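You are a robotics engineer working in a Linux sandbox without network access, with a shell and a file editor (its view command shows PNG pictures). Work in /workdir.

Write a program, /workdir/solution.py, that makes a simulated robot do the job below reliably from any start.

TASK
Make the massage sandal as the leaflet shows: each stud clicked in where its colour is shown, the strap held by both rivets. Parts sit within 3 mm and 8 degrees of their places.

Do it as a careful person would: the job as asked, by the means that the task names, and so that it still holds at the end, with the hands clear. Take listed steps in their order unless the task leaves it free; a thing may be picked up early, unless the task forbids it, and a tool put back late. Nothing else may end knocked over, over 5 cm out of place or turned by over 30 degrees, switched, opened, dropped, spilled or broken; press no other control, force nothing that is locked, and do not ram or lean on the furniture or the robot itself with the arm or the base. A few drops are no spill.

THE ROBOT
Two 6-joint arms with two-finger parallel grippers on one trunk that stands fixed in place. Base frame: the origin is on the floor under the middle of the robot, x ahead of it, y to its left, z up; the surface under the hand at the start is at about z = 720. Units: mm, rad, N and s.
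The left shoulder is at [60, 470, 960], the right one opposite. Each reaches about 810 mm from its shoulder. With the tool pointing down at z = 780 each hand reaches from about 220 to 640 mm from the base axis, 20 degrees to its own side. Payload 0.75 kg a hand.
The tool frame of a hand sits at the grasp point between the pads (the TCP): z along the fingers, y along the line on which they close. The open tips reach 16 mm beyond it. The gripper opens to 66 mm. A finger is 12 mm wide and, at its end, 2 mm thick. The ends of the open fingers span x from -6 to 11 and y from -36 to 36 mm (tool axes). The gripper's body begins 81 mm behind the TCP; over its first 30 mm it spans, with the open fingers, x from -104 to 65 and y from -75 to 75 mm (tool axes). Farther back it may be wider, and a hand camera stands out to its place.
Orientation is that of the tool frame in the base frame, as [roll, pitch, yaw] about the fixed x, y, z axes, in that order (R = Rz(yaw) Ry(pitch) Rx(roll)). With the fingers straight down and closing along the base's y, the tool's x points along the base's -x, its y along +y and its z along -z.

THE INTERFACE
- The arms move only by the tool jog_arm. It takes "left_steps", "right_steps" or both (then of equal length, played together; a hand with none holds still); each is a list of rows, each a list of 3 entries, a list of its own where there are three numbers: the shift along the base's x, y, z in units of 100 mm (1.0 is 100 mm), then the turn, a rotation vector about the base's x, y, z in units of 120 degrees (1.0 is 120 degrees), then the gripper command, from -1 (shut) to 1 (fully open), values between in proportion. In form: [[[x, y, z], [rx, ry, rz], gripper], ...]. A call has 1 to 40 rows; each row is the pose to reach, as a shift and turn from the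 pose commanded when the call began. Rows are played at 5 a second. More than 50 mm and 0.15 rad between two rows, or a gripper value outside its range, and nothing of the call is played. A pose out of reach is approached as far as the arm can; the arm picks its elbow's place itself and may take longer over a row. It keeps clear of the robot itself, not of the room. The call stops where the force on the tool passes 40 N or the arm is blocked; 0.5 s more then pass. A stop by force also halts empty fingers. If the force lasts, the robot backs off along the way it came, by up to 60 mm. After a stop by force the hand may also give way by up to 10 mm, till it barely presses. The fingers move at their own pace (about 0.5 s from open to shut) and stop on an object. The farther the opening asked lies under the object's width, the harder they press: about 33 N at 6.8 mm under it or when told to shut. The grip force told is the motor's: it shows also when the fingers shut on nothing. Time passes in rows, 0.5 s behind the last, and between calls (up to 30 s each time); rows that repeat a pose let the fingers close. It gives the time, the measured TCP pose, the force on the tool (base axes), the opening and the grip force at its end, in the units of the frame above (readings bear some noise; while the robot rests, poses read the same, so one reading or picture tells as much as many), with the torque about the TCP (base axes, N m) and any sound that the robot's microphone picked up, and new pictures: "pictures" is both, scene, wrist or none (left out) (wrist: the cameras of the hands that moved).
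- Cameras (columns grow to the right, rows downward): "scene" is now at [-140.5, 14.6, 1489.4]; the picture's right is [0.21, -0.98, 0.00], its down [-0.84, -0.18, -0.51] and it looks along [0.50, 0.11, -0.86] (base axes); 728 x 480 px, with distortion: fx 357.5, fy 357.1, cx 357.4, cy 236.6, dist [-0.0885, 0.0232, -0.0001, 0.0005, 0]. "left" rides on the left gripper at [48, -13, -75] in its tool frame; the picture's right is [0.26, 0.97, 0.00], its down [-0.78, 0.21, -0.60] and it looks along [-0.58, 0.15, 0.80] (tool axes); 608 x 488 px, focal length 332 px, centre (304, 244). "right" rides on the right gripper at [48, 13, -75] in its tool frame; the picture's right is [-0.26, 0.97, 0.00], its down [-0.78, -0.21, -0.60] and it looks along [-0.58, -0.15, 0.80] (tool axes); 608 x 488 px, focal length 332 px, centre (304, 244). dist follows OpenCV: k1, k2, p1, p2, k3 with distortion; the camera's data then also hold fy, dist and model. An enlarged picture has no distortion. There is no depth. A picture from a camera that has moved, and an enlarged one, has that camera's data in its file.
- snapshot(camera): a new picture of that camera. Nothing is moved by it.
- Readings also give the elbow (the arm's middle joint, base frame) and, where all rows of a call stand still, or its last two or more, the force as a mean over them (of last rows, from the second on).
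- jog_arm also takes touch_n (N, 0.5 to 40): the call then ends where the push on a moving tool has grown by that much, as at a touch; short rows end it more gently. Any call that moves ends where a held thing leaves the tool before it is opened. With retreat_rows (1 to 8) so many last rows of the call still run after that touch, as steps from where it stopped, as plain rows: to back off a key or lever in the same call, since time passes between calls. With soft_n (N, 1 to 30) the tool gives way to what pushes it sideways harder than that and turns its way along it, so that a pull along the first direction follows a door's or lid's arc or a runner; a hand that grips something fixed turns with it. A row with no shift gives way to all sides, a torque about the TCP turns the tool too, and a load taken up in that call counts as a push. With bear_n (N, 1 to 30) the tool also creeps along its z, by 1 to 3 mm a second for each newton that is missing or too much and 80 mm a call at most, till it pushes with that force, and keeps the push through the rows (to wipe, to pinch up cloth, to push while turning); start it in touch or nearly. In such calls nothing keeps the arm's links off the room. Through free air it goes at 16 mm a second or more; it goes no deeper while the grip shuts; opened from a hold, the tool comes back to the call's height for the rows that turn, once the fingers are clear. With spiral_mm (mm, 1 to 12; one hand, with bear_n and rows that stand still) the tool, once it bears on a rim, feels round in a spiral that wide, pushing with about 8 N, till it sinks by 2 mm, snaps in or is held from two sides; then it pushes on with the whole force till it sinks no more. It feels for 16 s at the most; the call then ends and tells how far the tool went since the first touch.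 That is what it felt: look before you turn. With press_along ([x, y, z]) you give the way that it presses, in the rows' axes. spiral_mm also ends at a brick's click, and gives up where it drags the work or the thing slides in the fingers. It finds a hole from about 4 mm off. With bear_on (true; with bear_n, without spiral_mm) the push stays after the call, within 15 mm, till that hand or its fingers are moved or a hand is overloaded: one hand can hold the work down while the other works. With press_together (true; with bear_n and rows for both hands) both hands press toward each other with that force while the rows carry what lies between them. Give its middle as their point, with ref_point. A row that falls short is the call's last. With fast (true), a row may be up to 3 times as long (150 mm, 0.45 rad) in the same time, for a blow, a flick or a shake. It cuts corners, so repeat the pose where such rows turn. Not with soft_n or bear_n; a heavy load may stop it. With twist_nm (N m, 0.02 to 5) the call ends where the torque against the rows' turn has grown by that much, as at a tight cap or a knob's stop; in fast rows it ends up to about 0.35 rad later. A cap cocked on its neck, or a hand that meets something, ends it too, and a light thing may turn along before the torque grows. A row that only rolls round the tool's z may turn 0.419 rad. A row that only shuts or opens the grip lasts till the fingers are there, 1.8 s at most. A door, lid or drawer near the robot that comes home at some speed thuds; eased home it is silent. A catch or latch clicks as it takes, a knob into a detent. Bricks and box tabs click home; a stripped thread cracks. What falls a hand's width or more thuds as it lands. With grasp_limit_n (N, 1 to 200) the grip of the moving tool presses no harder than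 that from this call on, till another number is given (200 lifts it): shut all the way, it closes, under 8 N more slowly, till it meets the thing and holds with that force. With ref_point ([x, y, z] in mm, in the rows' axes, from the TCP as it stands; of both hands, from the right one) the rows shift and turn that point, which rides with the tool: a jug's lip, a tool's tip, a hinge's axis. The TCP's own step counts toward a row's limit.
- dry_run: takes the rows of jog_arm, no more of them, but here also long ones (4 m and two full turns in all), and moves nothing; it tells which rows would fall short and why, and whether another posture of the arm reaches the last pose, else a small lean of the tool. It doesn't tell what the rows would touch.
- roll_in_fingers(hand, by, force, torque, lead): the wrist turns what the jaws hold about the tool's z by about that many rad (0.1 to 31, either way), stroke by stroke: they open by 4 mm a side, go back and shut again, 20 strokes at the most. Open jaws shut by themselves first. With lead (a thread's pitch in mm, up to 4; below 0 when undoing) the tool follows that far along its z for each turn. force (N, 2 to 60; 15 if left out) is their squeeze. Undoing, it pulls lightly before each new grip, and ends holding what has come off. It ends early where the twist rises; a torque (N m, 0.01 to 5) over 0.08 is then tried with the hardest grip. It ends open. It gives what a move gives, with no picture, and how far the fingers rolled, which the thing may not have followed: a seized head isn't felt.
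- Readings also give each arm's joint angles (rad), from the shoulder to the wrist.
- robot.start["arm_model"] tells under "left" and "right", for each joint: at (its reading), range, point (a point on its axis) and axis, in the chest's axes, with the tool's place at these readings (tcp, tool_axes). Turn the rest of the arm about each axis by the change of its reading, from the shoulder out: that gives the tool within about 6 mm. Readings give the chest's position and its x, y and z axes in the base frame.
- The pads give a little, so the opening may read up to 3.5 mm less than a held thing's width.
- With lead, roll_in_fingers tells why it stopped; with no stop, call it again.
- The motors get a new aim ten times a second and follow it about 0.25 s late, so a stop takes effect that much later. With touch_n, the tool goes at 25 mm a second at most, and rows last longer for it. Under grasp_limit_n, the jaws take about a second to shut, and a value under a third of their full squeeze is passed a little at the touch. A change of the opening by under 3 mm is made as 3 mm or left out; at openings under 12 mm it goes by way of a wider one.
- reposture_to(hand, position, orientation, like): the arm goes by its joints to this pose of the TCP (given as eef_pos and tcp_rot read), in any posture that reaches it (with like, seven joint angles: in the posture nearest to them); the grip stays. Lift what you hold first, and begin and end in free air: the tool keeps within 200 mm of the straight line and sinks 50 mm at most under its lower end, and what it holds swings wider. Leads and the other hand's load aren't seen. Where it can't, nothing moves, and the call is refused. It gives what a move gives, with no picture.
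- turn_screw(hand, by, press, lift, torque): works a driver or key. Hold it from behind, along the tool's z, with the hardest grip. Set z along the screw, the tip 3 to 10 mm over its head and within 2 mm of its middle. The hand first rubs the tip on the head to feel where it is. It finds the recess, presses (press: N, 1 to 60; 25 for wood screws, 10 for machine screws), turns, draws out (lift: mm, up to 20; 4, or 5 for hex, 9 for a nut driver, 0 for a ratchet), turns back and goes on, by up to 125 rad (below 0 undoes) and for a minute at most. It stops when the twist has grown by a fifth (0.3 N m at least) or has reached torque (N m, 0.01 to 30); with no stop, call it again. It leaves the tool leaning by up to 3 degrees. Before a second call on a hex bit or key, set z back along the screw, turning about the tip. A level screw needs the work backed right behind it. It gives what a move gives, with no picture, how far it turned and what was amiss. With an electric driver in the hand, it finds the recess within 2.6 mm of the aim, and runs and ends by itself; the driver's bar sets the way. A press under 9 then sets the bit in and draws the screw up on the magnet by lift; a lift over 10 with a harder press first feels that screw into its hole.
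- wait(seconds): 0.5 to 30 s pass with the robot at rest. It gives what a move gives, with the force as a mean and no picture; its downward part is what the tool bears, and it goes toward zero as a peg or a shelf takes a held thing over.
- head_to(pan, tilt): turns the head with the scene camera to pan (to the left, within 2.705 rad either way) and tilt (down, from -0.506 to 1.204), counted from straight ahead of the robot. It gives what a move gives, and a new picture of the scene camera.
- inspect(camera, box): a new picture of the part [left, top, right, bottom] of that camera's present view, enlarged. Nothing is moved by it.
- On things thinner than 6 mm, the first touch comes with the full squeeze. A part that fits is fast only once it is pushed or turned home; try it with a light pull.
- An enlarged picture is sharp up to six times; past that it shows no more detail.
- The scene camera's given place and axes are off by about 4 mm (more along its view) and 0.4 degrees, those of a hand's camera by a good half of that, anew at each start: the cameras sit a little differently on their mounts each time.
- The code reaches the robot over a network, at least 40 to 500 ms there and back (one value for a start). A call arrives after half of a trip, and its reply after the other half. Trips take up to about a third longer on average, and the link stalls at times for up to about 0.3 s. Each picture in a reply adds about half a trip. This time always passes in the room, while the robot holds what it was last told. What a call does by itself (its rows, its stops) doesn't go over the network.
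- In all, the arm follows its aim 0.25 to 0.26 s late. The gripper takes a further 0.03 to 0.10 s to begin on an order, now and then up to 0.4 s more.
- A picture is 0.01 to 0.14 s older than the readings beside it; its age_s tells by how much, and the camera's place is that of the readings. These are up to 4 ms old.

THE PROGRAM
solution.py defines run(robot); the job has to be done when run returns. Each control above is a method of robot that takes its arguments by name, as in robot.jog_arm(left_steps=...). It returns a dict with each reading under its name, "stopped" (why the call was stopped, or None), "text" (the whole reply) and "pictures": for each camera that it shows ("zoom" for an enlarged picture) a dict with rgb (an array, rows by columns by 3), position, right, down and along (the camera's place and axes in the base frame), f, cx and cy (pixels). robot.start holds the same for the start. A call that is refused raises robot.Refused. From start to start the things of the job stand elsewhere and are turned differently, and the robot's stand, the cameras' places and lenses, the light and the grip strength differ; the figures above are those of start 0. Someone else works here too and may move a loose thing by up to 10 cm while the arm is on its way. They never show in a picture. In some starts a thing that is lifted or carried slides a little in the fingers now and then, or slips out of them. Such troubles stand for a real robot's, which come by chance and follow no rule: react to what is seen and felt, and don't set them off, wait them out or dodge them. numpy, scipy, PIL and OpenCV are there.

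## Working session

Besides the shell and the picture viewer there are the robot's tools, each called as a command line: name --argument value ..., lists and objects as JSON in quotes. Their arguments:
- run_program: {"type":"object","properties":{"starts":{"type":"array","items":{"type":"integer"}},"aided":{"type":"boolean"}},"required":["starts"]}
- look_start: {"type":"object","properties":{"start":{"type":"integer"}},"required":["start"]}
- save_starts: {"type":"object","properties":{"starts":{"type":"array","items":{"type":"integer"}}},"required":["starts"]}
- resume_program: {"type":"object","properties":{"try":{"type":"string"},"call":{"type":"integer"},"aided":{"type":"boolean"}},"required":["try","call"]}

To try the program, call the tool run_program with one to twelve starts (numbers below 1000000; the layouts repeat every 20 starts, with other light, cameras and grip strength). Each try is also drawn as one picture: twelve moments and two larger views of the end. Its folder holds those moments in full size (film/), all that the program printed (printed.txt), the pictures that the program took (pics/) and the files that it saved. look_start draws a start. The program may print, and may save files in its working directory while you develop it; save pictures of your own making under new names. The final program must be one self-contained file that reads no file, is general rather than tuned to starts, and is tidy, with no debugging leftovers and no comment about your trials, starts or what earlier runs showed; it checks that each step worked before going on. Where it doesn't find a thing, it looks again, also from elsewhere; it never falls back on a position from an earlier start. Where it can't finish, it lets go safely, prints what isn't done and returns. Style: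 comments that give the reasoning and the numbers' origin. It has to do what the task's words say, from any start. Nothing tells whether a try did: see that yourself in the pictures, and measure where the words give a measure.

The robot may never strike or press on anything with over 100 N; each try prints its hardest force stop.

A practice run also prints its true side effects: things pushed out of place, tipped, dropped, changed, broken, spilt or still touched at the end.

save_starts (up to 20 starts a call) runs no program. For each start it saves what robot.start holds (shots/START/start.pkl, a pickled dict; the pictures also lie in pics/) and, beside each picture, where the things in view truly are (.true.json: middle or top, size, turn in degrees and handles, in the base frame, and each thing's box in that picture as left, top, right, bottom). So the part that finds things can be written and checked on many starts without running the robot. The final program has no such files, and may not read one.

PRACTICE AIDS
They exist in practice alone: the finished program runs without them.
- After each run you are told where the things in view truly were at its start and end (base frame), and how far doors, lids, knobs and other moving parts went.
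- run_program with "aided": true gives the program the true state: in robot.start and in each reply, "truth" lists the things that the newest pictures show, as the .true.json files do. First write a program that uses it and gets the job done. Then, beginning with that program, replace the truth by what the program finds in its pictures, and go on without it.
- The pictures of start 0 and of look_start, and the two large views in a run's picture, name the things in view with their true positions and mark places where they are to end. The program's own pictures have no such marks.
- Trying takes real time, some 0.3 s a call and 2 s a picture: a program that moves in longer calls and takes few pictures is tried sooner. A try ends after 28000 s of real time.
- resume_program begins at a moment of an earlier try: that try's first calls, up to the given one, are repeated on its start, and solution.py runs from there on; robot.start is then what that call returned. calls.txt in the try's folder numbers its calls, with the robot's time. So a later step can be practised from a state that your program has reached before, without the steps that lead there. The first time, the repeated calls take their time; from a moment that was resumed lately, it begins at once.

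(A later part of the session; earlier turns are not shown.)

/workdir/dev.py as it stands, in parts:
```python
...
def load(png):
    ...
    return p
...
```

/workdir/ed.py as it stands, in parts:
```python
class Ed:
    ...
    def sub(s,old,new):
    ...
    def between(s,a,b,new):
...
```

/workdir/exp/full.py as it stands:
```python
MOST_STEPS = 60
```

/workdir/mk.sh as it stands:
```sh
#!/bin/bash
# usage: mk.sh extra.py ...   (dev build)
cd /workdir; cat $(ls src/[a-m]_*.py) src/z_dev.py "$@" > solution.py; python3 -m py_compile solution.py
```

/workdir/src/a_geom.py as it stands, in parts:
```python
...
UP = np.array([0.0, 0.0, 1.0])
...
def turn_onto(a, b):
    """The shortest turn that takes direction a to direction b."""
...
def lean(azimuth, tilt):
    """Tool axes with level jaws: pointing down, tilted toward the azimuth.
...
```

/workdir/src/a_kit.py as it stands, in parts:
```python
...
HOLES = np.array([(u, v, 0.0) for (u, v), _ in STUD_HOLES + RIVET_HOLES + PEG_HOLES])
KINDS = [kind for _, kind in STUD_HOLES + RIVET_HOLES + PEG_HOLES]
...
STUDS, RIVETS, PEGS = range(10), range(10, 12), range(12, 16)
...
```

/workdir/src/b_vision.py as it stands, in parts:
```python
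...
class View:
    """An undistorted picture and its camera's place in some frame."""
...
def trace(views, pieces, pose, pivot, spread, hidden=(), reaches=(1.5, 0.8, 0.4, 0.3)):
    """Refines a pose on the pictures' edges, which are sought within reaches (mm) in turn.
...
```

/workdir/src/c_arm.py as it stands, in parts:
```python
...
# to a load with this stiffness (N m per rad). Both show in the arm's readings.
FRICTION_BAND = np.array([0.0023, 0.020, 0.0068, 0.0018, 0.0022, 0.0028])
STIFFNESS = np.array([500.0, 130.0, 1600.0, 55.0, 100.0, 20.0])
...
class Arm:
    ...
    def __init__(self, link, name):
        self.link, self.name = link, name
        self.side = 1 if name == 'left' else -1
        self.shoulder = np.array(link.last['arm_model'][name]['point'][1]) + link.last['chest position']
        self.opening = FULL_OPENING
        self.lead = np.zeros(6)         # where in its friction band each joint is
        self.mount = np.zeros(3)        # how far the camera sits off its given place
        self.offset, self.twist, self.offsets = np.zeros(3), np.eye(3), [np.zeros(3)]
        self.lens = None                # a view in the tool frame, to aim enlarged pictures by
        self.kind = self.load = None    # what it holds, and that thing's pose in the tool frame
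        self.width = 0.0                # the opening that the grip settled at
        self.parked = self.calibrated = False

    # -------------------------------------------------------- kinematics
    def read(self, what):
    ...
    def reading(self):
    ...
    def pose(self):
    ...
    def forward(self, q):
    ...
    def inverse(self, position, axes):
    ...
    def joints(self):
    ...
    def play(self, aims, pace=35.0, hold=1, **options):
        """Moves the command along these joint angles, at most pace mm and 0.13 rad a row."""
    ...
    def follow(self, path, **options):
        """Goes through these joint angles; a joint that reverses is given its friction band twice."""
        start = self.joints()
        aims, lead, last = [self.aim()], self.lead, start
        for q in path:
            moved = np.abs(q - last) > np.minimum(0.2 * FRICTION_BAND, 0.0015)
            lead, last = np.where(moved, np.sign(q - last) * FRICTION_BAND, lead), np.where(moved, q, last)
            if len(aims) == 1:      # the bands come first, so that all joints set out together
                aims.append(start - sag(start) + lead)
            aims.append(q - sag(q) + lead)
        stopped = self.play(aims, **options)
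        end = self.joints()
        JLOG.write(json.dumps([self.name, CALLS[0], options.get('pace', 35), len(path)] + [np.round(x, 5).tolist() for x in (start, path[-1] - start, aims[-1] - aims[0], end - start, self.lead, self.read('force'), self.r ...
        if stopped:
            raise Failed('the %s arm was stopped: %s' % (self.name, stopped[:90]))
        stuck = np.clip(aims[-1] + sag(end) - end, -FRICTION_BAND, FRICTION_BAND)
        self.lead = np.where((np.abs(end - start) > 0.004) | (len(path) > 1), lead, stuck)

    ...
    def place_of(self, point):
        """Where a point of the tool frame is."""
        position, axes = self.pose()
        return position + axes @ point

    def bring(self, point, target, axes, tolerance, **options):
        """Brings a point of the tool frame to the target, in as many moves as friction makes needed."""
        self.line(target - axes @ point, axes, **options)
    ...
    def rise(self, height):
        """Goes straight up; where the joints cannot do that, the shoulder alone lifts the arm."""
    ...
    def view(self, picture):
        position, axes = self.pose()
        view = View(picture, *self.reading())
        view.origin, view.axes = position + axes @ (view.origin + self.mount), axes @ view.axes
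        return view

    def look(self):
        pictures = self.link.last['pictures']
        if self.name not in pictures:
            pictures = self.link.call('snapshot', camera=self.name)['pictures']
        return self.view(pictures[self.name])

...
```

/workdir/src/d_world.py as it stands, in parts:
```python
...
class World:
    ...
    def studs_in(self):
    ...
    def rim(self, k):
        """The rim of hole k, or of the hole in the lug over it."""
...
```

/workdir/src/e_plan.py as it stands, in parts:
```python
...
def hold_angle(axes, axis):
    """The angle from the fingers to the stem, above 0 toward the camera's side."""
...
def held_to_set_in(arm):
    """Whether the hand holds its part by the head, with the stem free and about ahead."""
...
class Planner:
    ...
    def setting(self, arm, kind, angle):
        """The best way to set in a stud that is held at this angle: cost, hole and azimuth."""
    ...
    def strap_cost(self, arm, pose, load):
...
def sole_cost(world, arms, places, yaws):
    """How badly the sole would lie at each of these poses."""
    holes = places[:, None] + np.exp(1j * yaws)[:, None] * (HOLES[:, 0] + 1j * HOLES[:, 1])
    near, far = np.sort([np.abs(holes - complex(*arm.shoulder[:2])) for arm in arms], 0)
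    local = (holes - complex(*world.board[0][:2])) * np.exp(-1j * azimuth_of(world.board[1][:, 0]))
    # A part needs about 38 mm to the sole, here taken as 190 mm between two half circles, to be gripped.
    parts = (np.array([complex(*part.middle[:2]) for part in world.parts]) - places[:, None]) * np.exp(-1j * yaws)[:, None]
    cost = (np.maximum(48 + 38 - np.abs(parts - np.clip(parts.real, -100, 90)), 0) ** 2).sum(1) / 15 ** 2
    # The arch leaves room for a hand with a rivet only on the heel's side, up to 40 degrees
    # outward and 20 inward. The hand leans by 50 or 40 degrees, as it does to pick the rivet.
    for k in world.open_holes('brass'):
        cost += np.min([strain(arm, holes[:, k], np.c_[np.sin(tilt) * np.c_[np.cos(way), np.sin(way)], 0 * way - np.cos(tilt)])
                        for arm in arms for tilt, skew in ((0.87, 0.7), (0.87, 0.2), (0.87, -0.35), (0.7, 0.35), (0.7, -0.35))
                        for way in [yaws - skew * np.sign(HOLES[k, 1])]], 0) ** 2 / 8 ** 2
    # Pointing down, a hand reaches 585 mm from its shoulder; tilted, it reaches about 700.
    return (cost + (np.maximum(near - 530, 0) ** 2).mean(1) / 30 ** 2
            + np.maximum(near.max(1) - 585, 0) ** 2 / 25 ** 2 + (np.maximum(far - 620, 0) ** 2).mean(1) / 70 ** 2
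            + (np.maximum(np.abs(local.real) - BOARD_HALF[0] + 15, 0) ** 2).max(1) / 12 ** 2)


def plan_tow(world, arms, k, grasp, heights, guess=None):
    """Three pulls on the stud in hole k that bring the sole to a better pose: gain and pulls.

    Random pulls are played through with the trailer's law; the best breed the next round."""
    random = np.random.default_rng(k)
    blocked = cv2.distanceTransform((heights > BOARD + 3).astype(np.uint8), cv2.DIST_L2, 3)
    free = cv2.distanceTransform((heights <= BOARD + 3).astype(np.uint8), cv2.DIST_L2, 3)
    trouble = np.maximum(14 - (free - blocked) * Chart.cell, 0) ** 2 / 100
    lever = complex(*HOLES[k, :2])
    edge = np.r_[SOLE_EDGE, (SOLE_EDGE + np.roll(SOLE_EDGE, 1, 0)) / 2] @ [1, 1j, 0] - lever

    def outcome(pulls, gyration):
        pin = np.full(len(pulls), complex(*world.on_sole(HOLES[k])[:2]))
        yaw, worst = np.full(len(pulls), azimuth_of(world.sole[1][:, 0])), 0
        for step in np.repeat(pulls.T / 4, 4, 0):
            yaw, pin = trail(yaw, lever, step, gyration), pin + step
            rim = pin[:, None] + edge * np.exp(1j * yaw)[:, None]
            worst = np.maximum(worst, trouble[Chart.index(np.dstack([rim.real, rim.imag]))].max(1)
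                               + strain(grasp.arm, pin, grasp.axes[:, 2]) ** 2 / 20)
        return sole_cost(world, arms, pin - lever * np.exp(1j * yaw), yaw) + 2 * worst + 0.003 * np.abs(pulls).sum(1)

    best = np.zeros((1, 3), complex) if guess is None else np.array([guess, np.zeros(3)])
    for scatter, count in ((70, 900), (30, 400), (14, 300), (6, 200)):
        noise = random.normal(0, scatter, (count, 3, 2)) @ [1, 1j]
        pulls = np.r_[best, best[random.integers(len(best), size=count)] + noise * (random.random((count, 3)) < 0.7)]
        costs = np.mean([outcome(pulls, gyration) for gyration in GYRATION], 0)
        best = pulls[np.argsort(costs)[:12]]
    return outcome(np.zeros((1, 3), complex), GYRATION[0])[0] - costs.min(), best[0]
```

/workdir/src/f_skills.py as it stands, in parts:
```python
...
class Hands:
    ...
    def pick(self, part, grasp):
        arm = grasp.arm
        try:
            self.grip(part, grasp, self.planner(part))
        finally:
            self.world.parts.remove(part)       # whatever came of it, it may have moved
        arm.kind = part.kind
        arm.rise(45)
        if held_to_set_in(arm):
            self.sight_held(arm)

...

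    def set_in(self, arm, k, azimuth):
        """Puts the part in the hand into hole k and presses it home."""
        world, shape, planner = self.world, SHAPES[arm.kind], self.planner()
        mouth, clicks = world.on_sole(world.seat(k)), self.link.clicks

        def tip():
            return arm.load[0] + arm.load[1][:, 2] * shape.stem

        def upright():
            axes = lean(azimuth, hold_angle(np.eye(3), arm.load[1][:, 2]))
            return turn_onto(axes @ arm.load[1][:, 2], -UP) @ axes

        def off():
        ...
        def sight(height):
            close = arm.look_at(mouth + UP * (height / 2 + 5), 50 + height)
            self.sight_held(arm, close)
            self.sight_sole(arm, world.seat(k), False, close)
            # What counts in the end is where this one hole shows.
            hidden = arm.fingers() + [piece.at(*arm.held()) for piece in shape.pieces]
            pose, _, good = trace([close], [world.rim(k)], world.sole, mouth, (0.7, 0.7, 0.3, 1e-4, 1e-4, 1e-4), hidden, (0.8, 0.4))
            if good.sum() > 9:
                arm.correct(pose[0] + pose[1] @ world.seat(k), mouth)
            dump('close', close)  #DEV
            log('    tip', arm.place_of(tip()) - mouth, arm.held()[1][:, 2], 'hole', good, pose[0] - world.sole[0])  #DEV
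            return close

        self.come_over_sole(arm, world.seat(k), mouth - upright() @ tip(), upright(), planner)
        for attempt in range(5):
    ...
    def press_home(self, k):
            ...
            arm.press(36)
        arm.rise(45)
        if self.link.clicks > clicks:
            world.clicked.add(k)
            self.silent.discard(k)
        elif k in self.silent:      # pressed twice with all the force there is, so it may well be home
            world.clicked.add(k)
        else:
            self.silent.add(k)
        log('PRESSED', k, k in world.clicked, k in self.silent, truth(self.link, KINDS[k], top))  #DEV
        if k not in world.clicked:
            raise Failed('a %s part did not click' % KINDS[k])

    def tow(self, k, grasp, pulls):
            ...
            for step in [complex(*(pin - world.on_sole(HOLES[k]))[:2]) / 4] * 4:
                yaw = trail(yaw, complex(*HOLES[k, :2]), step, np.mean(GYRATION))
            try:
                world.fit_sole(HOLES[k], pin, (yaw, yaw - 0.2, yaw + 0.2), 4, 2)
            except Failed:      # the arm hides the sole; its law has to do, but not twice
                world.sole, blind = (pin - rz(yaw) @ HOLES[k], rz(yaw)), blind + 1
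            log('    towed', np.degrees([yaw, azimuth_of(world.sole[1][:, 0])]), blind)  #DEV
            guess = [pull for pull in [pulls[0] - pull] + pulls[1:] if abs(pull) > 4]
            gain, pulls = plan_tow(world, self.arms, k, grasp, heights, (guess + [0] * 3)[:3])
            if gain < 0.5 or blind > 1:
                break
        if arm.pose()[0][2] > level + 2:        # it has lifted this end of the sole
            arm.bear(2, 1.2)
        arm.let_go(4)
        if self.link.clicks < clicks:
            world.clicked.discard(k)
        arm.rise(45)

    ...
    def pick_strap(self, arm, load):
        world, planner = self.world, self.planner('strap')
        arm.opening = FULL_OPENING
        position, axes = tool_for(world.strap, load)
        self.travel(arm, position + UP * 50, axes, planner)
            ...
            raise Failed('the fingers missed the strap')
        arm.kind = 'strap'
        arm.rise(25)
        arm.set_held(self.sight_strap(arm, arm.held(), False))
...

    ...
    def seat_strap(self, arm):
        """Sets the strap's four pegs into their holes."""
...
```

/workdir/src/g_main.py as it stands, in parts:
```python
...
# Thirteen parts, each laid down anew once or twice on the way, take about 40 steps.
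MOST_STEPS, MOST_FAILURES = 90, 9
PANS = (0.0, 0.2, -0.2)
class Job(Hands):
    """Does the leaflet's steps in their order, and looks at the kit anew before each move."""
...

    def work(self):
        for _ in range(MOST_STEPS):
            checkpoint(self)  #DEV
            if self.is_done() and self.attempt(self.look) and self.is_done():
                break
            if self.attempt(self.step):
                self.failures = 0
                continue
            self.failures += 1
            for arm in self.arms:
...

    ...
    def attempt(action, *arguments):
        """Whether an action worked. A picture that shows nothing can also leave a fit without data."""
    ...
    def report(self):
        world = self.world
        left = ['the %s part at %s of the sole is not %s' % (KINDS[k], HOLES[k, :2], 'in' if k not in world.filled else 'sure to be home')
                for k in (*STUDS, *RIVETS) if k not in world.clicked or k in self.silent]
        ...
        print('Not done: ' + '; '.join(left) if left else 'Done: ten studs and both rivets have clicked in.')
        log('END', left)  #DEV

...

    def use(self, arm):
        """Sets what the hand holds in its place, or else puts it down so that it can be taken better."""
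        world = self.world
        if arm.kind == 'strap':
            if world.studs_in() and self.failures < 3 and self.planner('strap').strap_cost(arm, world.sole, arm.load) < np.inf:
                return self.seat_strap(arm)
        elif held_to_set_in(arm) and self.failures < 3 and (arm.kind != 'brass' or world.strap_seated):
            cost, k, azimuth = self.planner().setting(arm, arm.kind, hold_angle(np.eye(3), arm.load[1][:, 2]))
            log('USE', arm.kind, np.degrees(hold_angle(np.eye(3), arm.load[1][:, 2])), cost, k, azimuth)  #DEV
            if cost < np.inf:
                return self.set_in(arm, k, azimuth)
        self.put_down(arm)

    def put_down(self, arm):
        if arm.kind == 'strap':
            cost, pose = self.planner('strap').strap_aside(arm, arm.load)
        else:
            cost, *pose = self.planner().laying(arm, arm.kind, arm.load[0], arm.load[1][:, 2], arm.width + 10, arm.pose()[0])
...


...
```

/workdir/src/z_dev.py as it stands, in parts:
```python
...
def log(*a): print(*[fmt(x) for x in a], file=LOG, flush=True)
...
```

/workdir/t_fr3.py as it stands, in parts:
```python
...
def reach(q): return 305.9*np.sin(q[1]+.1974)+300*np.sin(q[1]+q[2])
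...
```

```bash
cd /workdir && cat runs/030_start22/log.txt | sed 's/\.0,/,/g'
```

```text
joint 5 0 1
1 0 [0, 0, 0, 0, 0, 0.0] [0, 0, 0.0] [0, 0, 0.0]
2 0 [0, 0, 0, 0, 0, 0.0] [0, 0, 0.0] [0, 0, 0.0]
3 0 [0, 0, 0, 0, 0, 0.0] [0, 0, 0.0] [0, 0, 0.0]
4 0 [0, 0, 0, 0, 0, 0.0] [0, 0, 0.0] [0, 0, 0.0]
joint 5 3 1
1 3 [0, 0, 0, 0, 0, 0.0] [0, 0, 0.0] [0, 0, 0.0]
2 6 [0, 0, 0, 0, -2, 6.0] [0.2, 0, 0.0] [0, 0, 0.0]
3 9 [0, 0, 0, 0, -2, 6.0] [0.2, 0, 0.0] [0, 0, 0.0]
4 12 [0, -3, 3, 0, -4, 9.0] [-0.2, -0.3, 0.1] [0, 0, 0.0]
5 15 [0, -3, 3, 0, 1, 14.0] [-1.3, -0.7, -0.2] [0, 0, 0.0]
6 18 [0, -3, 3, 0, 1, 20.0] [-1.3, -0.7, -0.2] [0, 0, 0.0]
7 21 [0, -3, 3, 0, 1, 20.0] [-1.3, -0.7, -0.2] [0, 0, 0.0]
8 24 [0, -3, 3, 0, 1, 25.0] [-1.3, -0.7, -0.2] [0, 0, 0.0]
9 27 [0, -3, 3, 0, 1, 25.0] [-1.3, -0.7, -0.2] [0, 0, 0.0]
10 30 [0, -3, 3, 0, 1, 32.0] [-1.3, -0.7, -0.2] [0, 0, 0.0]
11 33 [0, -3, 3, 0, 1, 32.0] [-1.3, -0.7, -0.2] [0, 0, 0.0]
12 36 [0, -3, 3, 0, 1, 39.0] [-1.3, -0.7, -0.2] [0, 0, 0.0]
joint 4 3 1
1 3 [0, 0, 0, 0, -1, 0.0] [0.2, 0, 0.1] [-0.54, -0.2, -0.17]
2 6 [0, 0, 0, 0, -1, 0.0] [0.2, 0.1, 0.1] [-1.08, -0.4, -0.33]
3 9 [0, 0, 0, -7, 6, 3.0] [-0.9, -1.1, -0.5] [-1.62, -0.6, -0.49]
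4 12 [0, 0, 0, -7, 6, 3.0] [-0.9, -1.1, -0.5] [-2.16, -0.8, -0.66]
5 15 [0, 0, 0, -7, 6, 3.0] [-0.8, -1.1, -0.4] [-2.7, -1, -0.81]
6 18 [0, 0, 0, -3, 7, 3.0] [-1.3, -1, -0.5] [-3.2, -1.2, -1.0]
7 21 [0, 0, 0, -3, 7, 3.0] [-1.3, -1, -0.5] [-3.8, -1.4, -1.1]
8 24 [2, 0, 0, -10, 13, 9.0] [-2.2, -2, -1.1] [-4.3, -1.6, -1.3]
9 27 [2, 0, 0, -8, 20, 9.0] [-3.5, -2.3, -1.3] [-4.9, -1.8, -1.4]
10 30 [2, 0, 0, -8, 20, 9.0] [-3.5, -2.3, -1.3] [-5.4, -2, -1.6]
11 33 [2, 0, 0, -7, 25, 9.0] [-4.3, -2.1, -1.4] [-6, -2.2, -1.7]
12 36 [2, 0, 0, -7, 25, 9.0] [-4.2, -2.1, -1.4] [-6.5, -2.4, -1.9]
joint 4 -3 1
1 -3 [0, 0, 0, 0, 1, 0.0] [-0.5, -0.2, -0.1] [0.54, 0.21, 0.15]
2 -6 [0, 0, 0, 0, 1, 0.0] [-0.5, -0.2, -0.1] [1.08, 0.41, 0.31]
3 -9 [0, 0, 0, 0, 1, 0.0] [-0.6, -0.2, -0.2] [1.62, 0.62, 0.47]
4 -12 [0, 0, 0, 0, -4, 0.0] [0.5, 0.1, 0.2] [2.16, 0.82, 0.62]
5 -15 [0, 0, 0, 0, -4, 0.0] [0.5, 0.1, 0.2] [2.7, 1.03, 0.78]
6 -18 [0, 0, 0, 0, -4, 0.0] [0.5, 0.1, 0.2] [3.2, 1.2, 0.9]
7 -21 [0, 0, 0, 0, -9, 0.0] [1.4, 0.5, 0.4] [3.8, 1.4, 1.1]
8 -24 [0, 0, 0, 0, -9, 0.0] [1.4, 0.5, 0.4] [4.3, 1.6, 1.3]
joint 3 3 1
1 3 [0, 0, 0, 0, 0, 0.0] [0, 0, 0.0] [-0.18, 0.4, 0.08]
2 6 [0, 0, 0, 9, -7, -4.0] [0.7, 1.8, 0.6] [-0.35, 0.8, 0.17]
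3 9 [0, 0, 0, 11, -9, -4.0] [1, 2, 0.7] [-0.52, 1.2, 0.25]
4 12 [0, 0, 0, 11, -10, -4.0] [1, 2, 0.7] [-0.7, 1.6, 0.34]
5 15 [0, 0, -1, 11, -2, -6.0] [-0.3, 1.5, 0.7] [-0.87, 2, 0.43]
6 18 [0, 0, -1, 18, -3, -6.0] [-0.1, 2.8, 1.2] [-1.04, 2.4, 0.52]
7 21 [0, 0, -1, 18, -3, -2.0] [-0.1, 2.8, 1.2] [-1.21, 2.8, 0.61]
8 24 [0, 0, -1, 18, -3, -2.0] [-0.1, 2.8, 1.3] [-1.4, 3.2, 0.7]
9 27 [0, 0, -1, 18, -3, -2.0] [-0.1, 2.8, 1.3] [-1.6, 3.6, 0.8]
10 30 [0, 0, -1, 25, -7, -2.0] [0.1, 4, 1.7] [-1.7, 4, 0.9]
joint 0 1 1
1 1 [0, 0, 0, 0, 0, 0.0] [0, 0, 0.0] [-0.27, 0.42, 0.0]
2 2 [2, 0, 0, 0, 0, 5.0] [-0.6, 0.8, 0.0] [-0.54, 0.83, 0.0]
3 3 [2, 0, 0, 0, 0, 5.0] [-0.6, 0.8, 0.0] [-0.81, 1.25, 0.0]
4 4 [3, 0, 0, 0, 0, 7.0] [-0.8, 1.7, -0.1] [-1.09, 1.66, 0.0]
5 5 [3, 0, 0, 3, 0, 0.0] [-1, 2.1, 0.0] [-1.36, 2.08, 0.0]
6 6 [3, 0, 0, 3, 0, 0.0] [-1, 2.1, 0.0] [-1.63, 2.49, 0.0]
7 7 [5, 0, 0, 3, 0, 0.0] [-1.4, 2.7, -0.1] [-1.91, 2.91, 0.0]
8 8 [5, 0, 0, 3, 0, 0.0] [-1.4, 2.7, -0.1] [-2.2, 3.3, 0.0]
9 9 [7, 0, 0, 3, 0, 0.0] [-2.3, 3.5, -0.1] [-2.5, 3.7, 0.0]
10 10 [7, 0, 0, 3, 0, 0.0] [-2.3, 3.6, -0.1] [-2.7, 4.2, 0.0]
joint 4 3 5
1 3 [2, -2, 1, 0, 7, 0.0] [-1.7, -0.1, 0.1] [-0.54, -0.2, -0.16]
2 6 [2, -2, 1, 0, 7, 0.0] [-1.7, -0.1, 0.1] [-1.09, -0.4, -0.32]
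3 9 [2, -2, 1, 2, 7, 0.0] [-1.8, 0, 0.1] [-1.63, -0.59, -0.47]
4 12 [2, -2, 1, 2, 11, 0.0] [-2.7, -0.2, 0.0] [-2.17, -0.79, -0.63]
5 15 [2, -2, 1, 4, 11, 0.0] [-2.8, -0.1, 0.1] [-2.72, -0.99, -0.78]
6 18 [2, -2, 3, 4, 11, 0.0] [-3.1, -0.2, -0.4] [-3.3, -1.2, -0.9]
7 21 [2, -2, 3, 6, 14, 0.0] [-3.9, -0.4, -0.8] [-3.8, -1.4, -1.1]
8 24 [2, -2, 3, 0, 24, 0.0] [-5.5, -1.6, -1.1] [-4.4, -1.6, -1.2]
```

```bash
cd /workdir && cat > exp/tiny.py <<'E'
def run(robot):
    job=Job(robot); arm=job.arms[1]
    arm.follow([arm.inverse(np.array([480,-200,900.]),lean(1.0,0.35))])
    def J(): return np.array(arm.read('joint angles'))[[0,1,3,4,5,6]]*1e3
    for j,st,n,w in ((5,0,4,2),(4,3,10,2),(4,-3,8,2),(3,3,8,2),(0,1,8,2),(4,3,8,1),(2,3,10,2),(1,3,10,2)):
        q=arm.joints(); j0=J(); p0=arm.reading()[0]; log('joint',j,st,w)
        for k in range(n):
            a=q+np.eye(6)[j]*st*1e-3*k; b=a+np.eye(6)[j]*st*1e-3
            arm.play([a]+[b+np.eye(6)[5]*.03,b]*w)
            log(k+1,st*(k+1),J()-j0,arm.reading()[0]-p0,arm.forward(b)[0]-arm.forward(q)[0])
E
./mk.sh exp/tiny.py
```

```text
(no output)
```

run_program --starts '[22]' --aided true

```text
start 22: the program ran to its end; ended at 117 s after 67 calls; force stops 0; side effects: none; picture: runs/031_start22/film.png
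truly, at the start (base frame, mm): wooden sandal sole middle [471.0, 10.0, 742.0], turned -91.0 degrees; black sandal strap middle [308.0, 48.0, 763.0], turned -58.0 degrees; large red massage stud middle [397.0, 186.0, 741.0], turned -123.0 degrees; medium yellow massage stud middle [336.0, 274.0, 738.0], turned -139.0 degrees; small blue massage stud middle [415.0, -199.0, 746.0], turned -91.0 degrees; large red massage stud middle [508.0, -199.0, 741.0], turned 17.0 degrees; medium yellow massage stud middle [472.0, 220.0, 746.0], turned -91.0 degrees; small blue massage stud middle [322.0, 181.0, 736.0], turned 172.0 degrees; medium yellow massage stud middle [563.0, -219.0, 730.0], turned 25.0 degrees; large red massage stud middle [538.0, 252.0, 741.0], turned -135.0 degrees; medium yellow massage stud middle [404.0, -288.0, 738.0], turned -125.0 degrees; small blue massage stud middle [434.0, 317.0, 736.0], turned -63.0 degrees; brass rivet middle [365.0, -198.0, 743.0], turned -91.0 degrees; brass rivet middle [334.0, -216.0, 736.0], turned 134.0 degrees; grey work board middle [409.0, 11.0, 732.0], turned -91.0 degrees
truly, at the end (base frame, mm): wooden sandal sole middle [471.0, 10.0, 742.0], turned -91.0 degrees; black sandal strap middle [308.0, 48.0, 763.0], turned -58.0 degrees; large red massage stud middle [397.0, 186.0, 741.0], turned -123.0 degrees; medium yellow massage stud middle [336.0, 274.0, 738.0], turned -139.0 degrees; small blue massage stud middle [415.0, -199.0, 746.0], turned -91.0 degrees; large red massage stud middle [508.0, -199.0, 741.0], turned 17.0 degrees; medium yellow massage stud middle [472.0, 220.0, 746.0], turned -91.0 degrees; small blue massage stud middle [322.0, 181.0, 736.0], turned 172.0 degrees; medium yellow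 massage stud middle [563.0, -219.0, 730.0], turned 25.0 degrees; large red massage stud middle [538.0, 252.0, 741.0], turned -135.0 degrees; medium yellow massage stud middle [404.0, -288.0, 738.0], turned -125.0 degrees; small blue massage stud middle [434.0, 317.0, 736.0], turned -63.0 degrees; brass rivet middle [365.0, -198.0, 743.0], turned -91.0 degrees; brass rivet middle [334.0, -216.0, 736.0], turned 134.0 degrees; cream brush cup middle [610.0, -370.0, 768.0], turned -90.0 degrees; grey work board middle [409.0, 11.0, 732.0], turned -91.0 degrees
```

```bash
cd /workdir && cat runs/031_start22/log.txt | sed 's/\.0,/,/g'
```

```text
joint 5 0 2
1 0 [0, 0, 0, -1, 0, 7.0] [-0.2, -0.3, -0.2] [0, 0, 0.0]
2 0 [0, -1, 0, -5, -4, 11.0] [0.5, -0.7, 0.0] [0, 0, 0.0]
3 0 [0, -1, 2, -5, -2, 11.0] [-0.4, -0.6, -0.3] [0, 0, 0.0]
4 0 [0, -1, 2, -3, -2, 11.0] [-0.5, -0.6, -0.4] [0, 0, 0.0]
joint 4 3 2
1 3 [0, 0, 0, 2, 5, -2.0] [-0.9, -0.2, -0.2] [-0.54, -0.2, -0.17]
2 6 [0, 0, 0, -2, 7, 3.0] [-0.8, -0.8, -0.2] [-1.08, -0.4, -0.33]
3 9 [0, 0, 0, 0, 9, 2.0] [-1.5, -0.8, -0.3] [-1.62, -0.61, -0.5]
4 12 [0, 0, 0, 5, 12, -4.0] [-2.2, -0.1, -0.4] [-2.16, -0.81, -0.66]
5 15 [0, 0, 0, 5, 14, -5.0] [-2.6, -0.1, -0.5] [-2.7, -1.01, -0.82]
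6 18 [0, 0, 0, -2, 19, -2.0] [-3.2, -1.9, -0.9] [-3.2, -1.2, -1.0]
7 21 [0, -2, 1, 5, 17, -9.0] [-3.7, -0.7, -0.7] [-3.8, -1.4, -1.1]
8 24 [0, -2, 1, 5, 21, -9.0] [-4.5, -1, -1.0] [-4.3, -1.6, -1.3]
9 27 [0, -2, 1, 7, 24, -11.0] [-5.1, -1.2, -1.3] [-4.9, -1.8, -1.4]
10 30 [0, -2, 1, -4, 31, 7.0] [-5.7, -3.1, -2.0] [-5.4, -2, -1.6]
joint 4 -3 2
1 -3 [0, 0, 0, 6, -5, -7.0] [0.6, 1.3, 0.7] [0.54, 0.21, 0.15]
2 -6 [0, 0, 0, 2, -7, -5.0] [1.1, 1, 0.7] [1.08, 0.41, 0.3]
3 -9 [0, 0, 0, 4, -8, -9.0] [1.4, 1.4, 0.9] [1.63, 0.62, 0.46]
4 -12 [0, 0, 0, 6, -17, -9.0] [2.7, 2, 1.3] [2.17, 0.82, 0.61]
5 -15 [0, 0, 0, 2, -15, -2.0] [2.6, 1.4, 1.1] [2.71, 1.02, 0.77]
6 -18 [0, 0, 0, 2, -22, -7.0] [3.8, 2, 1.5] [3.3, 1.2, 0.9]
7 -21 [0, 0, 0, 9, -22, -9.0] [3.4, 2.8, 1.7] [3.8, 1.4, 1.1]
8 -24 [0, 0, 0, 4, -28, -7.0] [4.8, 2.6, 1.9] [4.3, 1.6, 1.3]
joint 3 3 2
1 3 [0, 0, 0, 9, 2, -4.0] [-1, 0.8, 0.1] [-0.17, 0.39, 0.08]
2 6 [0, 0, 0, 5, 2, 0.0] [-0.6, 0.5, 0.1] [-0.34, 0.79, 0.17]
3 9 [0, 0, 0, 10, -1, -2.0] [-0.5, 1.5, 0.2] [-0.51, 1.18, 0.26]
4 12 [0, 0, 0, 14, 4, -2.0] [-1.4, 1.8, 0.1] [-0.68, 1.58, 0.35]
5 15 [0, 0, 0, 16, 0, -2.0] [-0.9, 2.1, 0.3] [-0.85, 1.97, 0.44]
6 18 [0, 0, 0, 17, 2, -2.0] [-1.5, 2.3, 0.3] [-1.01, 2.36, 0.53]
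7 21 [0, 0, 0, 21, 0, -4.0] [-1.5, 2.5, 0.3] [-1.18, 2.76, 0.62]
8 24 [0, 0, 0, 24, 2, -2.0] [-1.8, 2.9, 0.4] [-1.3, 3.2, 0.7]
joint 0 1 2
1 1 [2, 0, 0, -3, 4, 5.0] [-0.5, -0.5, -0.2] [-0.27, 0.42, 0.0]
2 2 [2, 0, 0, -1, 0, 5.0] [-0.5, 0.7, -0.1] [-0.54, 0.83, 0.0]
3 3 [4, 0, 0, 0, -2, 2.0] [-0.2, 1.3, 0.4] [-0.81, 1.25, 0.0]
4 4 [4, 0, 0, -1, 0, 0.0] [-0.5, 0.8, 0.3] [-1.09, 1.67, 0.0]
5 5 [5, 0, 0, -1, 0, 4.0] [-1.4, 1.9, 0.4] [-1.36, 2.08, 0.0]
6 6 [5, 0, 0, 2, 0, 2.0] [-1.5, 2.5, 0.3] [-1.63, 2.5, 0.0]
7 7 [7, 0, 0, -7, -3, 11.0] [-1, 2.2, 0.3] [-1.91, 2.91, 0.0]
8 8 [9, 0, 0, 2, 0, -3.0] [-2.2, 3.3, 0.4] [-2.2, 3.3, 0.0]
joint 4 3 1
1 3 [0, 0, 0, -7, 2, 8.0] [-0.1, -1, -0.3] [-0.54, -0.2, -0.16]
2 6 [0, 0, 0, -3, 5, 7.0] [-0.6, -0.6, -0.5] [-1.09, -0.39, -0.32]
3 9 [0, 0, 0, 0, 7, 5.0] [-1, -0.3, -0.4] [-1.63, -0.59, -0.48]
4 12 [0, 0, 0, -3, 7, 7.0] [-0.8, -0.7, -0.5] [-2.17, -0.79, -0.64]
5 15 [0, 0, 0, -5, 14, 7.0] [-2.1, -1.3, -0.8] [-2.72, -0.98, -0.79]
6 18 [0, 0, 0, -2, 18, 3.0] [-3.2, -1, -0.7] [-3.3, -1.2, -0.9]
7 21 [0, 0, 0, -5, 24, 8.0] [-4.3, -1.8, -1.5] [-3.8, -1.4, -1.1]
8 24 [0, 0, 0, -7, 24, 7.0] [-4.3, -1.7, -1.5] [-4.4, -1.6, -1.2]
joint 2 3 2
1 3 [0, 0, 2, 4, -1, -2.0] [-0.3, 0.2, -0.4] [-0.84, -0.48, -0.97]
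2 6 [2, 0, 4, 0, -3, 0.0] [-0.4, -0.7, -0.7] [-1.68, -0.95, -1.94]
3 9 [2, 0, 7, 0, -1, 3.0] [-1.5, -0.9, -1.8] [-2.53, -1.43, -2.91]
4 12 [2, 0, 13, 5, -3, -2.0] [-2.8, -1, -3.2] [-3.4, -1.9, -3.9]
5 15 [2, 0, 13, 0, -3, 5.0] [-2.8, -1.6, -3.9] [-4.2, -2.4, -4.8]
6 18 [2, 0, 20, 9, -5, -7.0] [-5, -1.9, -5.5] [-5.1, -2.9, -5.8]
7 21 [2, 0, 21, 5, -3, -6.0] [-5.5, -2.3, -6.0] [-5.9, -3.4, -6.7]
8 24 [2, 0, 27, 4, -3, -2.0] [-6.8, -3.4, -7.4] [-6.8, -3.8, -7.7]
9 27 [2, -2, 27, 4, -3, -4.0] [-6.9, -3.6, -7.4] [-7.6, -4.3, -8.6]
10 30 [2, -2, 30, 5, -1, -7.0] [-8.5, -3.9, -8.4] [-8.5, -4.8, -9.6]
joint 1 3 2
1 3 [0, 0, 4, 4, 0, -2.0] [-0.7, 0.2, -0.6] [-0.19, -0.11, -1.45]
2 6 [0, 0, 4, -1, -2, 5.0] [-0.1, -0.4, -0.9] [-0.39, -0.22, -2.89]
3 9 [0, 0, 4, 0, -2, 7.0] [-0.4, -0.3, -0.9] [-0.6, -0.3, -4.3]
4 12 [0, 0, 4, -5, 0, 14.0] [-0.2, -0.9, -1.1] [-0.8, -0.5, -5.8]
5 15 [0, 0, 5, 2, -4, 5.0] [-0.6, -0.1, -1.3] [-1, -0.6, -7.2]
6 18 [0, 0, 5, -3, -2, 8.0] [-0.6, -0.9, -1.5] [-1.2, -0.7, -8.7]
7 21 [0, 0, 5, -3, 0, 8.0] [-0.8, -1.1, -1.6] [-1.4, -0.8, -10.1]
8 24 [0, 0, 5, -1, 0, 5.0] [-1.1, -1, -1.6] [-1.7, -0.9, -11.6]
9 27 [0, 0, 5, 4, -2, -2.0] [-1.2, -0.2, -1.3] [-1.9, -1.1, -13.0]
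10 30 [0, 0, 5, -1, 3, 10.0] [-1.6, -1.1, -1.6] [-2.1, -1.2, -14.4]
```

```bash
cd /workdir && cat src/a_geom.py | sed -n 1,90p; sed -n 1,110p src/b_vision.py
```

```text
"""Assembles the massage sandal of the leaflet: ten studs, the strap, two rivets."""
import collections
import functools
import itertools

import cv2
import numpy as np
from scipy.optimize import lsq_linear
from scipy.spatial.transform import Rotation

# ---------------------------------------------------------------- geometry
UP = np.array([0.0, 0.0, 1.0])
DOWN = np.diag([-1.0, 1.0, -1.0])


def norm(v):
    return np.linalg.norm(v, axis=-1)


def unit(v):
    return np.asarray(v, float) / norm(v)


def wrap(angle):
    return (angle + np.pi) % (2 * np.pi) - np.pi


def turn(vector):
    return cv2.Rodrigues(np.asarray(vector, float))[0]


def turn_vector(matrix):
    return Rotation.from_matrix(matrix).as_rotvec()


def turn_onto(a, b):
    """The shortest turn that takes direction a to direction b."""
    axis = np.cross(a, b)
    return turn(axis * np.arctan2(norm(axis), a @ b) / (norm(axis) + 1e-12))


def rz(a):
    c, s = np.cos(a), np.sin(a)
    return np.array([[c, -s, 0], [s, c, 0], [0, 0, 1]])


def ry(a):
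    c, s = np.cos(a), np.sin(a)
    return np.array([[c, 0, s], [0, 1, 0], [-s, 0, c]])


def heading(azimuth):
    return np.array([np.cos(azimuth), np.sin(azimuth), 0.0])


def azimuth_of(v):
    return np.arctan2(v[1], v[0])


def angle_between(a, b):
    return np.arctan2(norm(np.cross(a, b)), a @ b)


def axes_along(axis):
    """Some axes whose z is this axis."""
    first = unit(np.cross(axis, np.eye(3)[np.argmin(np.abs(axis))]))
    return np.c_[first, np.cross(axis, first), axis]


def lean(azimuth, tilt):
    """Tool axes with level jaws: pointing down, tilted toward the azimuth.

    A tilt above 0 lowers the hand camera's side, one below 0 raises it."""
    return rz(azimuth) @ ry(-tilt) @ DOWN


def box(xs, ys, zs):
    return np.array(list(itertools.product(xs, ys, zs)), float)


CIRCLE = np.array([heading(a) for a in np.linspace(0, 2 * np.pi, 36, endpoint=False)])


class Failed(Exception):
    """A step did not work; the caller looks again and tries anew."""



# ---------------------------------------------------------------- pictures
class View:
    """An undistorted picture and its camera's place in some frame."""

    def __init__(self, picture, position=np.zeros(3), axes=np.eye(3)):
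        """Position and axes are those of the wanted frame in the base frame."""
        self.rgb = np.asarray(picture['rgb'], np.float32)
        self.f = float(picture['f'])
        self.centre = np.array([picture['cx'], picture['cy']]) - 0.5   # to pixel middles
        self.size = np.array(self.rgb.shape[1::-1])
        u, _, v = np.linalg.svd(np.array([picture[k] for k in ('right', 'down', 'along')], float).T)
        self.origin, self.axes = axes.T @ (picture['position'] - position), axes.T @ u @ v
        self.masks = {}

    def depth(self, points):
        return (points - self.origin) @ self.axes[:, 2]

    def project(self, points):
        v = (points - self.origin) @ self.axes
        return self.centre + self.f * v[..., :2] / np.maximum(v[..., 2:], 1.0)

    def ray(self, pixel):
        d = (np.asarray(pixel, float) - self.centre) / self.f
        return np.concatenate([d, np.ones(d.shape[:-1] + (1,))], -1) @ self.axes.T

    def on_level(self, pixel, z):
        d = self.ray(pixel)
        return self.origin + d * (z - self.origin[2]) / d[..., 2:]

    def scale(self, points):
        """Pixels per mm at these points."""
        return self.f / np.maximum(self.depth(points), 1.0)

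    def inside(self, pixels, margin=0):
        return np.all((pixels >= margin) & (pixels < self.size - margin), -1)

    def sample(self, pixels, image=None):
        """The picture, or an image of its size, at a table of pixels."""
        return cv2.remap(np.asarray(self.rgb if image is None else image, np.float32), pixels.astype(np.float32),
                         None, cv2.INTER_LINEAR, borderMode=cv2.BORDER_REPLICATE)

    def zoom_box(self, point, width):
        """The part of the picture that is width mm wide round a point; sharp up to six times."""
        half = np.clip(width * self.scale(point) / self.size[0], 1 / 6, 0.98) * self.size / 2
        middle = np.clip(self.project(point), half, self.size - half)
        return np.r_[middle - half, middle + half].astype(int).tolist()

    def mask(self, colour):
        """Pixels of this colour, told by ratios so that shade does not matter.

        With a = log(R/G) and b = log(B/G), grey is at (0, 0), wood on the line
        b = -1.5 a, yellow and brass near (0.3, -1.2), red at (1.1, -0.1) and blue
        at (-0.5, 0.5). The limits lie about a third of the way to each."""
        if not self.masks:
            logs = np.log(cv2.GaussianBlur(self.rgb, (0, 0), 0.9) + 8)
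            a = logs[..., 0] - logs[..., 1] + 0.04      # the board's grey is a little blue
            b = logs[..., 2] - logs[..., 1] - 0.02
            yellow = (-b - 1.6 * a > 0.2) & (b < -0.4) & (a > 0.05)
            self.masks = {'yellow': yellow, 'brass': yellow,
                          'red': (a + 0.66 * b > 0.33) & (a > 0.4),
                          'blue': (b - a > 0.45) & (b > 0.2),
                          'wood': (a > 0.13) & (b < -0.16) & (np.abs(b + 1.5 * a) < 0.22)}
        return self.masks[colour]

    def rims(self, colour, gap):
        """The rims of the patches of this colour, with highlights up to gap pixels wide filled."""
        size = 2 * int(gap / 2 + 0.5) + 1
        mask = cv2.morphologyEx(self.mask(colour).astype(np.uint8), cv2.MORPH_CLOSE,
                                cv2.getStructuringElement(cv2.MORPH_ELLIPSE, (size, size)))
        return [c[:, 0] for c in cv2.findContours(mask, cv2.RETR_EXTERNAL, cv2.CHAIN_APPROX_NONE)[0]]


class Hull:
    """The silhouette of convex points: its corners and the outward normal of the side after each."""

    def __init__(self, view, points):
        pixels = view.project(points)
        self.order = cv2.convexHull(pixels.astype(np.float32), returnPoints=False)[:, 0]
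        self.corners = pixels[self.order]
        self.sides = np.concatenate([self.corners[1:], self.corners[:1]]) - self.corners
        self.normals = self.sides[:, ::-1] * [1, -1] / (norm(self.sides)[:, None] + 1e-9)

    def outside(self, pixels):
        """How far pixels lie outside (inside: below 0)."""
        return (pixels @ self.normals.T - (self.corners * self.normals).sum(1)).max(-1)

    def paint(self, image, corner=0, value=1):
        return cv2.fillConvexPoly(image, np.int32(np.clip(self.corners - corner, -3e4, 3e4) * 16), value, shift=4)


def solve(residuals, start, spread, rounds=12):
    """Robust least squares with a prior: the parameters lie within spread of 0.

    Residuals are in units of their noise; far ones count less (Cauchy weights),
    with a scale that shrinks as the fit settles. Returns parameters and residuals."""
    x = np.array(start, float)
    r = residuals(x)
    for _ in range(rounds if len(r) else 0):
        jacobian = np.array([(residuals(x + step) - r) / 0.004 for step in np.diag(spread * 0.004)]).T
        weight = 1 / (1 + (r / max(2.0, 2.5 * np.median(np.abs(r)))) ** 2)
        normal = jacobian.T @ (weight[:, None] * jacobian) + np.eye(len(x))
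        step = np.linalg.solve(normal, -jacobian.T @ (weight * r) - x / spread)
        step *= min(1.0, 1.5 / (norm(step) + 1e-9))
        x = x + step * spread
        r = residuals(x)
        if norm(step) < 0.003:
            break
    return x, r
```

```bash
cd /workdir && cat > /tmp/e1.py <<'E'
from ed import Ed
with Ed('src/c_arm.py') as e:
    e.sub("""        position, axes = self.pose()
        view = View(picture, *self.reading())
        view.origin, view.axes = position + axes @ (view.origin + self.mount), axes @ view.axes
        return view
""","""        view = View(picture, *self.reading())
        view.mounted = view.origin + self.mount, view.axes
        return self.carried(view)

    def carried(self, view):
        \"\"\"Puts a view of this hand's camera where the hand is now taken to be.\"\"\"
        view.origin, view.axes = self.place_of(view.mounted[0]), self.pose()[1] @ view.mounted[1]
        return view
""")
    e.sub("""        stopped = self.play(aims, **options)
        end""","""        # The motors ignore an aim within about 1 mm of their last. A slight roll to and fro renews it.
        stopped = self.play(aims + [aims[-1] + np.eye(6)[5] * 0.03, aims[-1]], **options)
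        end""")
    e.sub("FRICTION_BAND = np.array([0.0023, 0.020, 0.0068, 0.0018, 0.0022, 0.0028])","FRICTION_BAND = np.array([0.0018, 0.020, 0.0062, 0.001, 0.001, 0.001])")
    e.sub("""        self.width = 0.0                # the opening that the grip settled at
""","""        self.width = 0.0                # the opening that the grip settled at
        self.tries = 0                  # to set in what it holds
""")
with Ed('src/f_skills.py') as e:
    e.sub("""            pose, _, good = trace([close], [world.rim(k)], world.sole, mouth, (0.7, 0.7, 0.3, 1e-4, 1e-4, 1e-4), hidden, (0.8, 0.4))
""","""            pose, _, good = trace([arm.carried(close)], [world.rim(k)], world.sole, mouth,
                                  (0.7, 0.7, 0.3, 1e-4, 1e-4, 1e-4), hidden, (0.8, 0.4))
""")
    e.sub("""            return close

""","""            return arm.carried(close)

""")
    e.sub("""    def set_in(self, arm, k, azimuth):
        \"\"\"Puts the part in the hand into hole k and presses it home.\"\"\"""","""    def set_in(self, arm, k, azimuth, slant):
        \"\"\"Puts the part in the hand into hole k, leaning toward the azimuth, and presses it home.\"\"\"""")
    e.sub("""            axes = lean(azimuth, hold_angle(np.eye(3), arm.load[1][:, 2]))
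            return turn_onto(axes @ arm.load[1][:, 2], -UP) @ axes
""","""            axes = lean(azimuth, hold_angle(np.eye(3), arm.load[1][:, 2]))
            return turn_onto(axes @ arm.load[1][:, 2], lean(azimuth, slant)[:, 2]) @ axes
""")
    e.sub("""        arm.kind = part.kind
        arm.rise(45)""","""        arm.kind, arm.tries = part.kind, 0
        arm.rise(45)""")
    e.sub("""        arm.kind = 'strap'
""","""        arm.kind, arm.tries = 'strap', 0
""")
    e.sub("""        else:
            self.silent.add(k)
""","""        else:       # whether it stands in its hole at all is left to the next look
            self.silent.add(k)
            world.filled.discard(k)
""")
    e.sub("""            gain, pulls = plan_tow(world, self.arms, k, grasp, heights, (guess + [0] * 3)[:3])
""","""            gain, pulls = plan_tow(world, self.arms, k, grasp, heights, guess or [0])
""")
with Ed('src/e_plan.py') as e:
    e.sub("""def plan_tow(world, arms, k, grasp, heights, guess=None):
    \"\"\"Three pulls on the stud in hole k that bring the sole to a better pose: gain and pulls.
""","""def plan_tow(world, arms, k, grasp, heights, guess=(0, 0, 0)):
    \"\"\"As many pulls as guessed, on the stud in hole k, that bring the sole to a better pose: gain and pulls.
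""")
    e.sub("""    best = np.zeros((1, 3), complex) if guess is None else np.array([guess, np.zeros(3)])
""","""    best = np.outer((1, 0), guess).astype(complex)
""")
    e.sub("""(count, 3, 2))""","""(count, len(guess), 2))""")
    e.sub("""random.random((count, 3))""","""random.random(noise.shape)""")
    e.sub("""for way in [yaws - skew * np.sign(HOLES[k, 1])]], 0) ** 2 / 8 ** 2""","""for way in [yaws - skew * np.sign(HOLES[k, 1])]], 0) / 2""")
with Ed('src/g_main.py') as e:
    e.between("""    def use(self, arm):""","""    def put_down(self, arm):""",'''    def use(self, arm):
        """Sets what the hand holds in its place, or else puts it down so that it can be taken better."""
        world, planner = self.world, self.planner(arm.kind)
        arm.tries += 1
        if arm.tries < 4 and arm.kind == 'strap':
            if world.studs_in() and planner.strap_cost(arm, world.sole, arm.load) < np.inf:
                return self.seat_strap(arm)
        elif arm.tries < 4 and held_to_set_in(arm) and (arm.kind != 'brass' or world.strap_seated):
            # A stem has play for 3 degrees in its hole, which helps at the edge of the arm's reach.
            for slant in (0, 0.06, -0.06):
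                cost, k, azimuth = planner.setting(arm, arm.kind, hold_angle(np.eye(3), arm.load[1][:, 2]) + slant)
                log('USE', arm.kind, np.degrees(hold_angle(np.eye(3), arm.load[1][:, 2])), cost, k, azimuth)  #DEV
                if cost < np.inf:
                    return self.set_in(arm, k, azimuth, slant)
        self.put_down(arm)

''')
    e.sub("""            if self.attempt(self.step):
                self.failures = 0
                continue
""","""            clicked, worked = len(self.world.clicked), self.attempt(self.step)
            idle = 0 if len(self.world.clicked) > clicked else idle + 1
            # Steps that work and yet lead to no click for long go round in a circle.
            if worked and idle < 6:
                self.failures = 0
                continue
""")
    e.sub("""    def work(self):
""","""    def work(self):
        idle = 0
""")
    e.sub("MOST_STEPS, MOST_FAILURES = 90, 9","MOST_STEPS, MOST_FAILURES = 90, 12")
    e.between("""        left = ['the %s part at""","""        log('END', left)""","""        missing = collections.Counter(KINDS[k] for k in (*STUDS, *RIVETS) if k not in world.clicked)
        left = ['%d %s part(s) not clicked in' % (count, kind) for kind, count in missing.items()]
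        left += ['a %s part was pressed hard but did not click' % KINDS[k] for k in self.silent & world.clicked]
        left += ['the strap is not on the sole'] * (not world.strap_seated)
        print('Not done: ' + '; '.join(left) if left else 'Done: ten studs and both rivets have clicked in.')
""")
E
cat ed.py; python3 /tmp/e1.py 2>&1 || (cd /workdir && PYTHONPATH=. python3 /tmp/e1.py); grep -n "def put_down\|log('END'" src/g_main.py; sed -n 40,52p src/g_main.py
```

```text
class Ed:
    def __init__(s,f): s.f='/workdir/'+f; s.s=open(s.f).read()
    def __enter__(s): return s
    def __exit__(s,t,*a):
        if t is None: open(s.f,'w').write(s.s)
    def sub(s,old,new):
        assert s.s.count(old)==1,(s.s.count(old),old); s.s=s.s.replace(old,new)
    def between(s,a,b,new):
        assert s.s.count(a)==1,(s.s.count(a),a)
        i=s.s.index(a); j=s.s.index(b,i) if b else len(s.s); s.s=s.s[:i]+new+s.s[j:]
60:        log('END', left)  #DEV
190:    def put_down(self, arm):
    def attempt(action, *arguments):
        """Whether an action worked. A picture that shows nothing can also leave a fit without data."""
        try:
            action(*arguments)
        except (Failed, ValueError, IndexError, cv2.error) as failure:
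            print('Did not work:', failure)
            log('FAILED', failure if isinstance(failure, Failed) else traceback.format_exc())  #DEV
            return False
        return True

    def is_done(self):
        return self.world.clicked == {*STUDS, *RIVETS}
```

```bash
cd /workdir && timeout 500 python3 t_plan.py 0 2 2>&1 | tail -3 | cut -c1-200; ./mk.sh exp/full.py
```

```text
  File "<string>", line 2524, in fetch
  File "<string>", line 2539, in use
TypeError: Sim.set_in() takes 4 positional arguments but 5 were given
```

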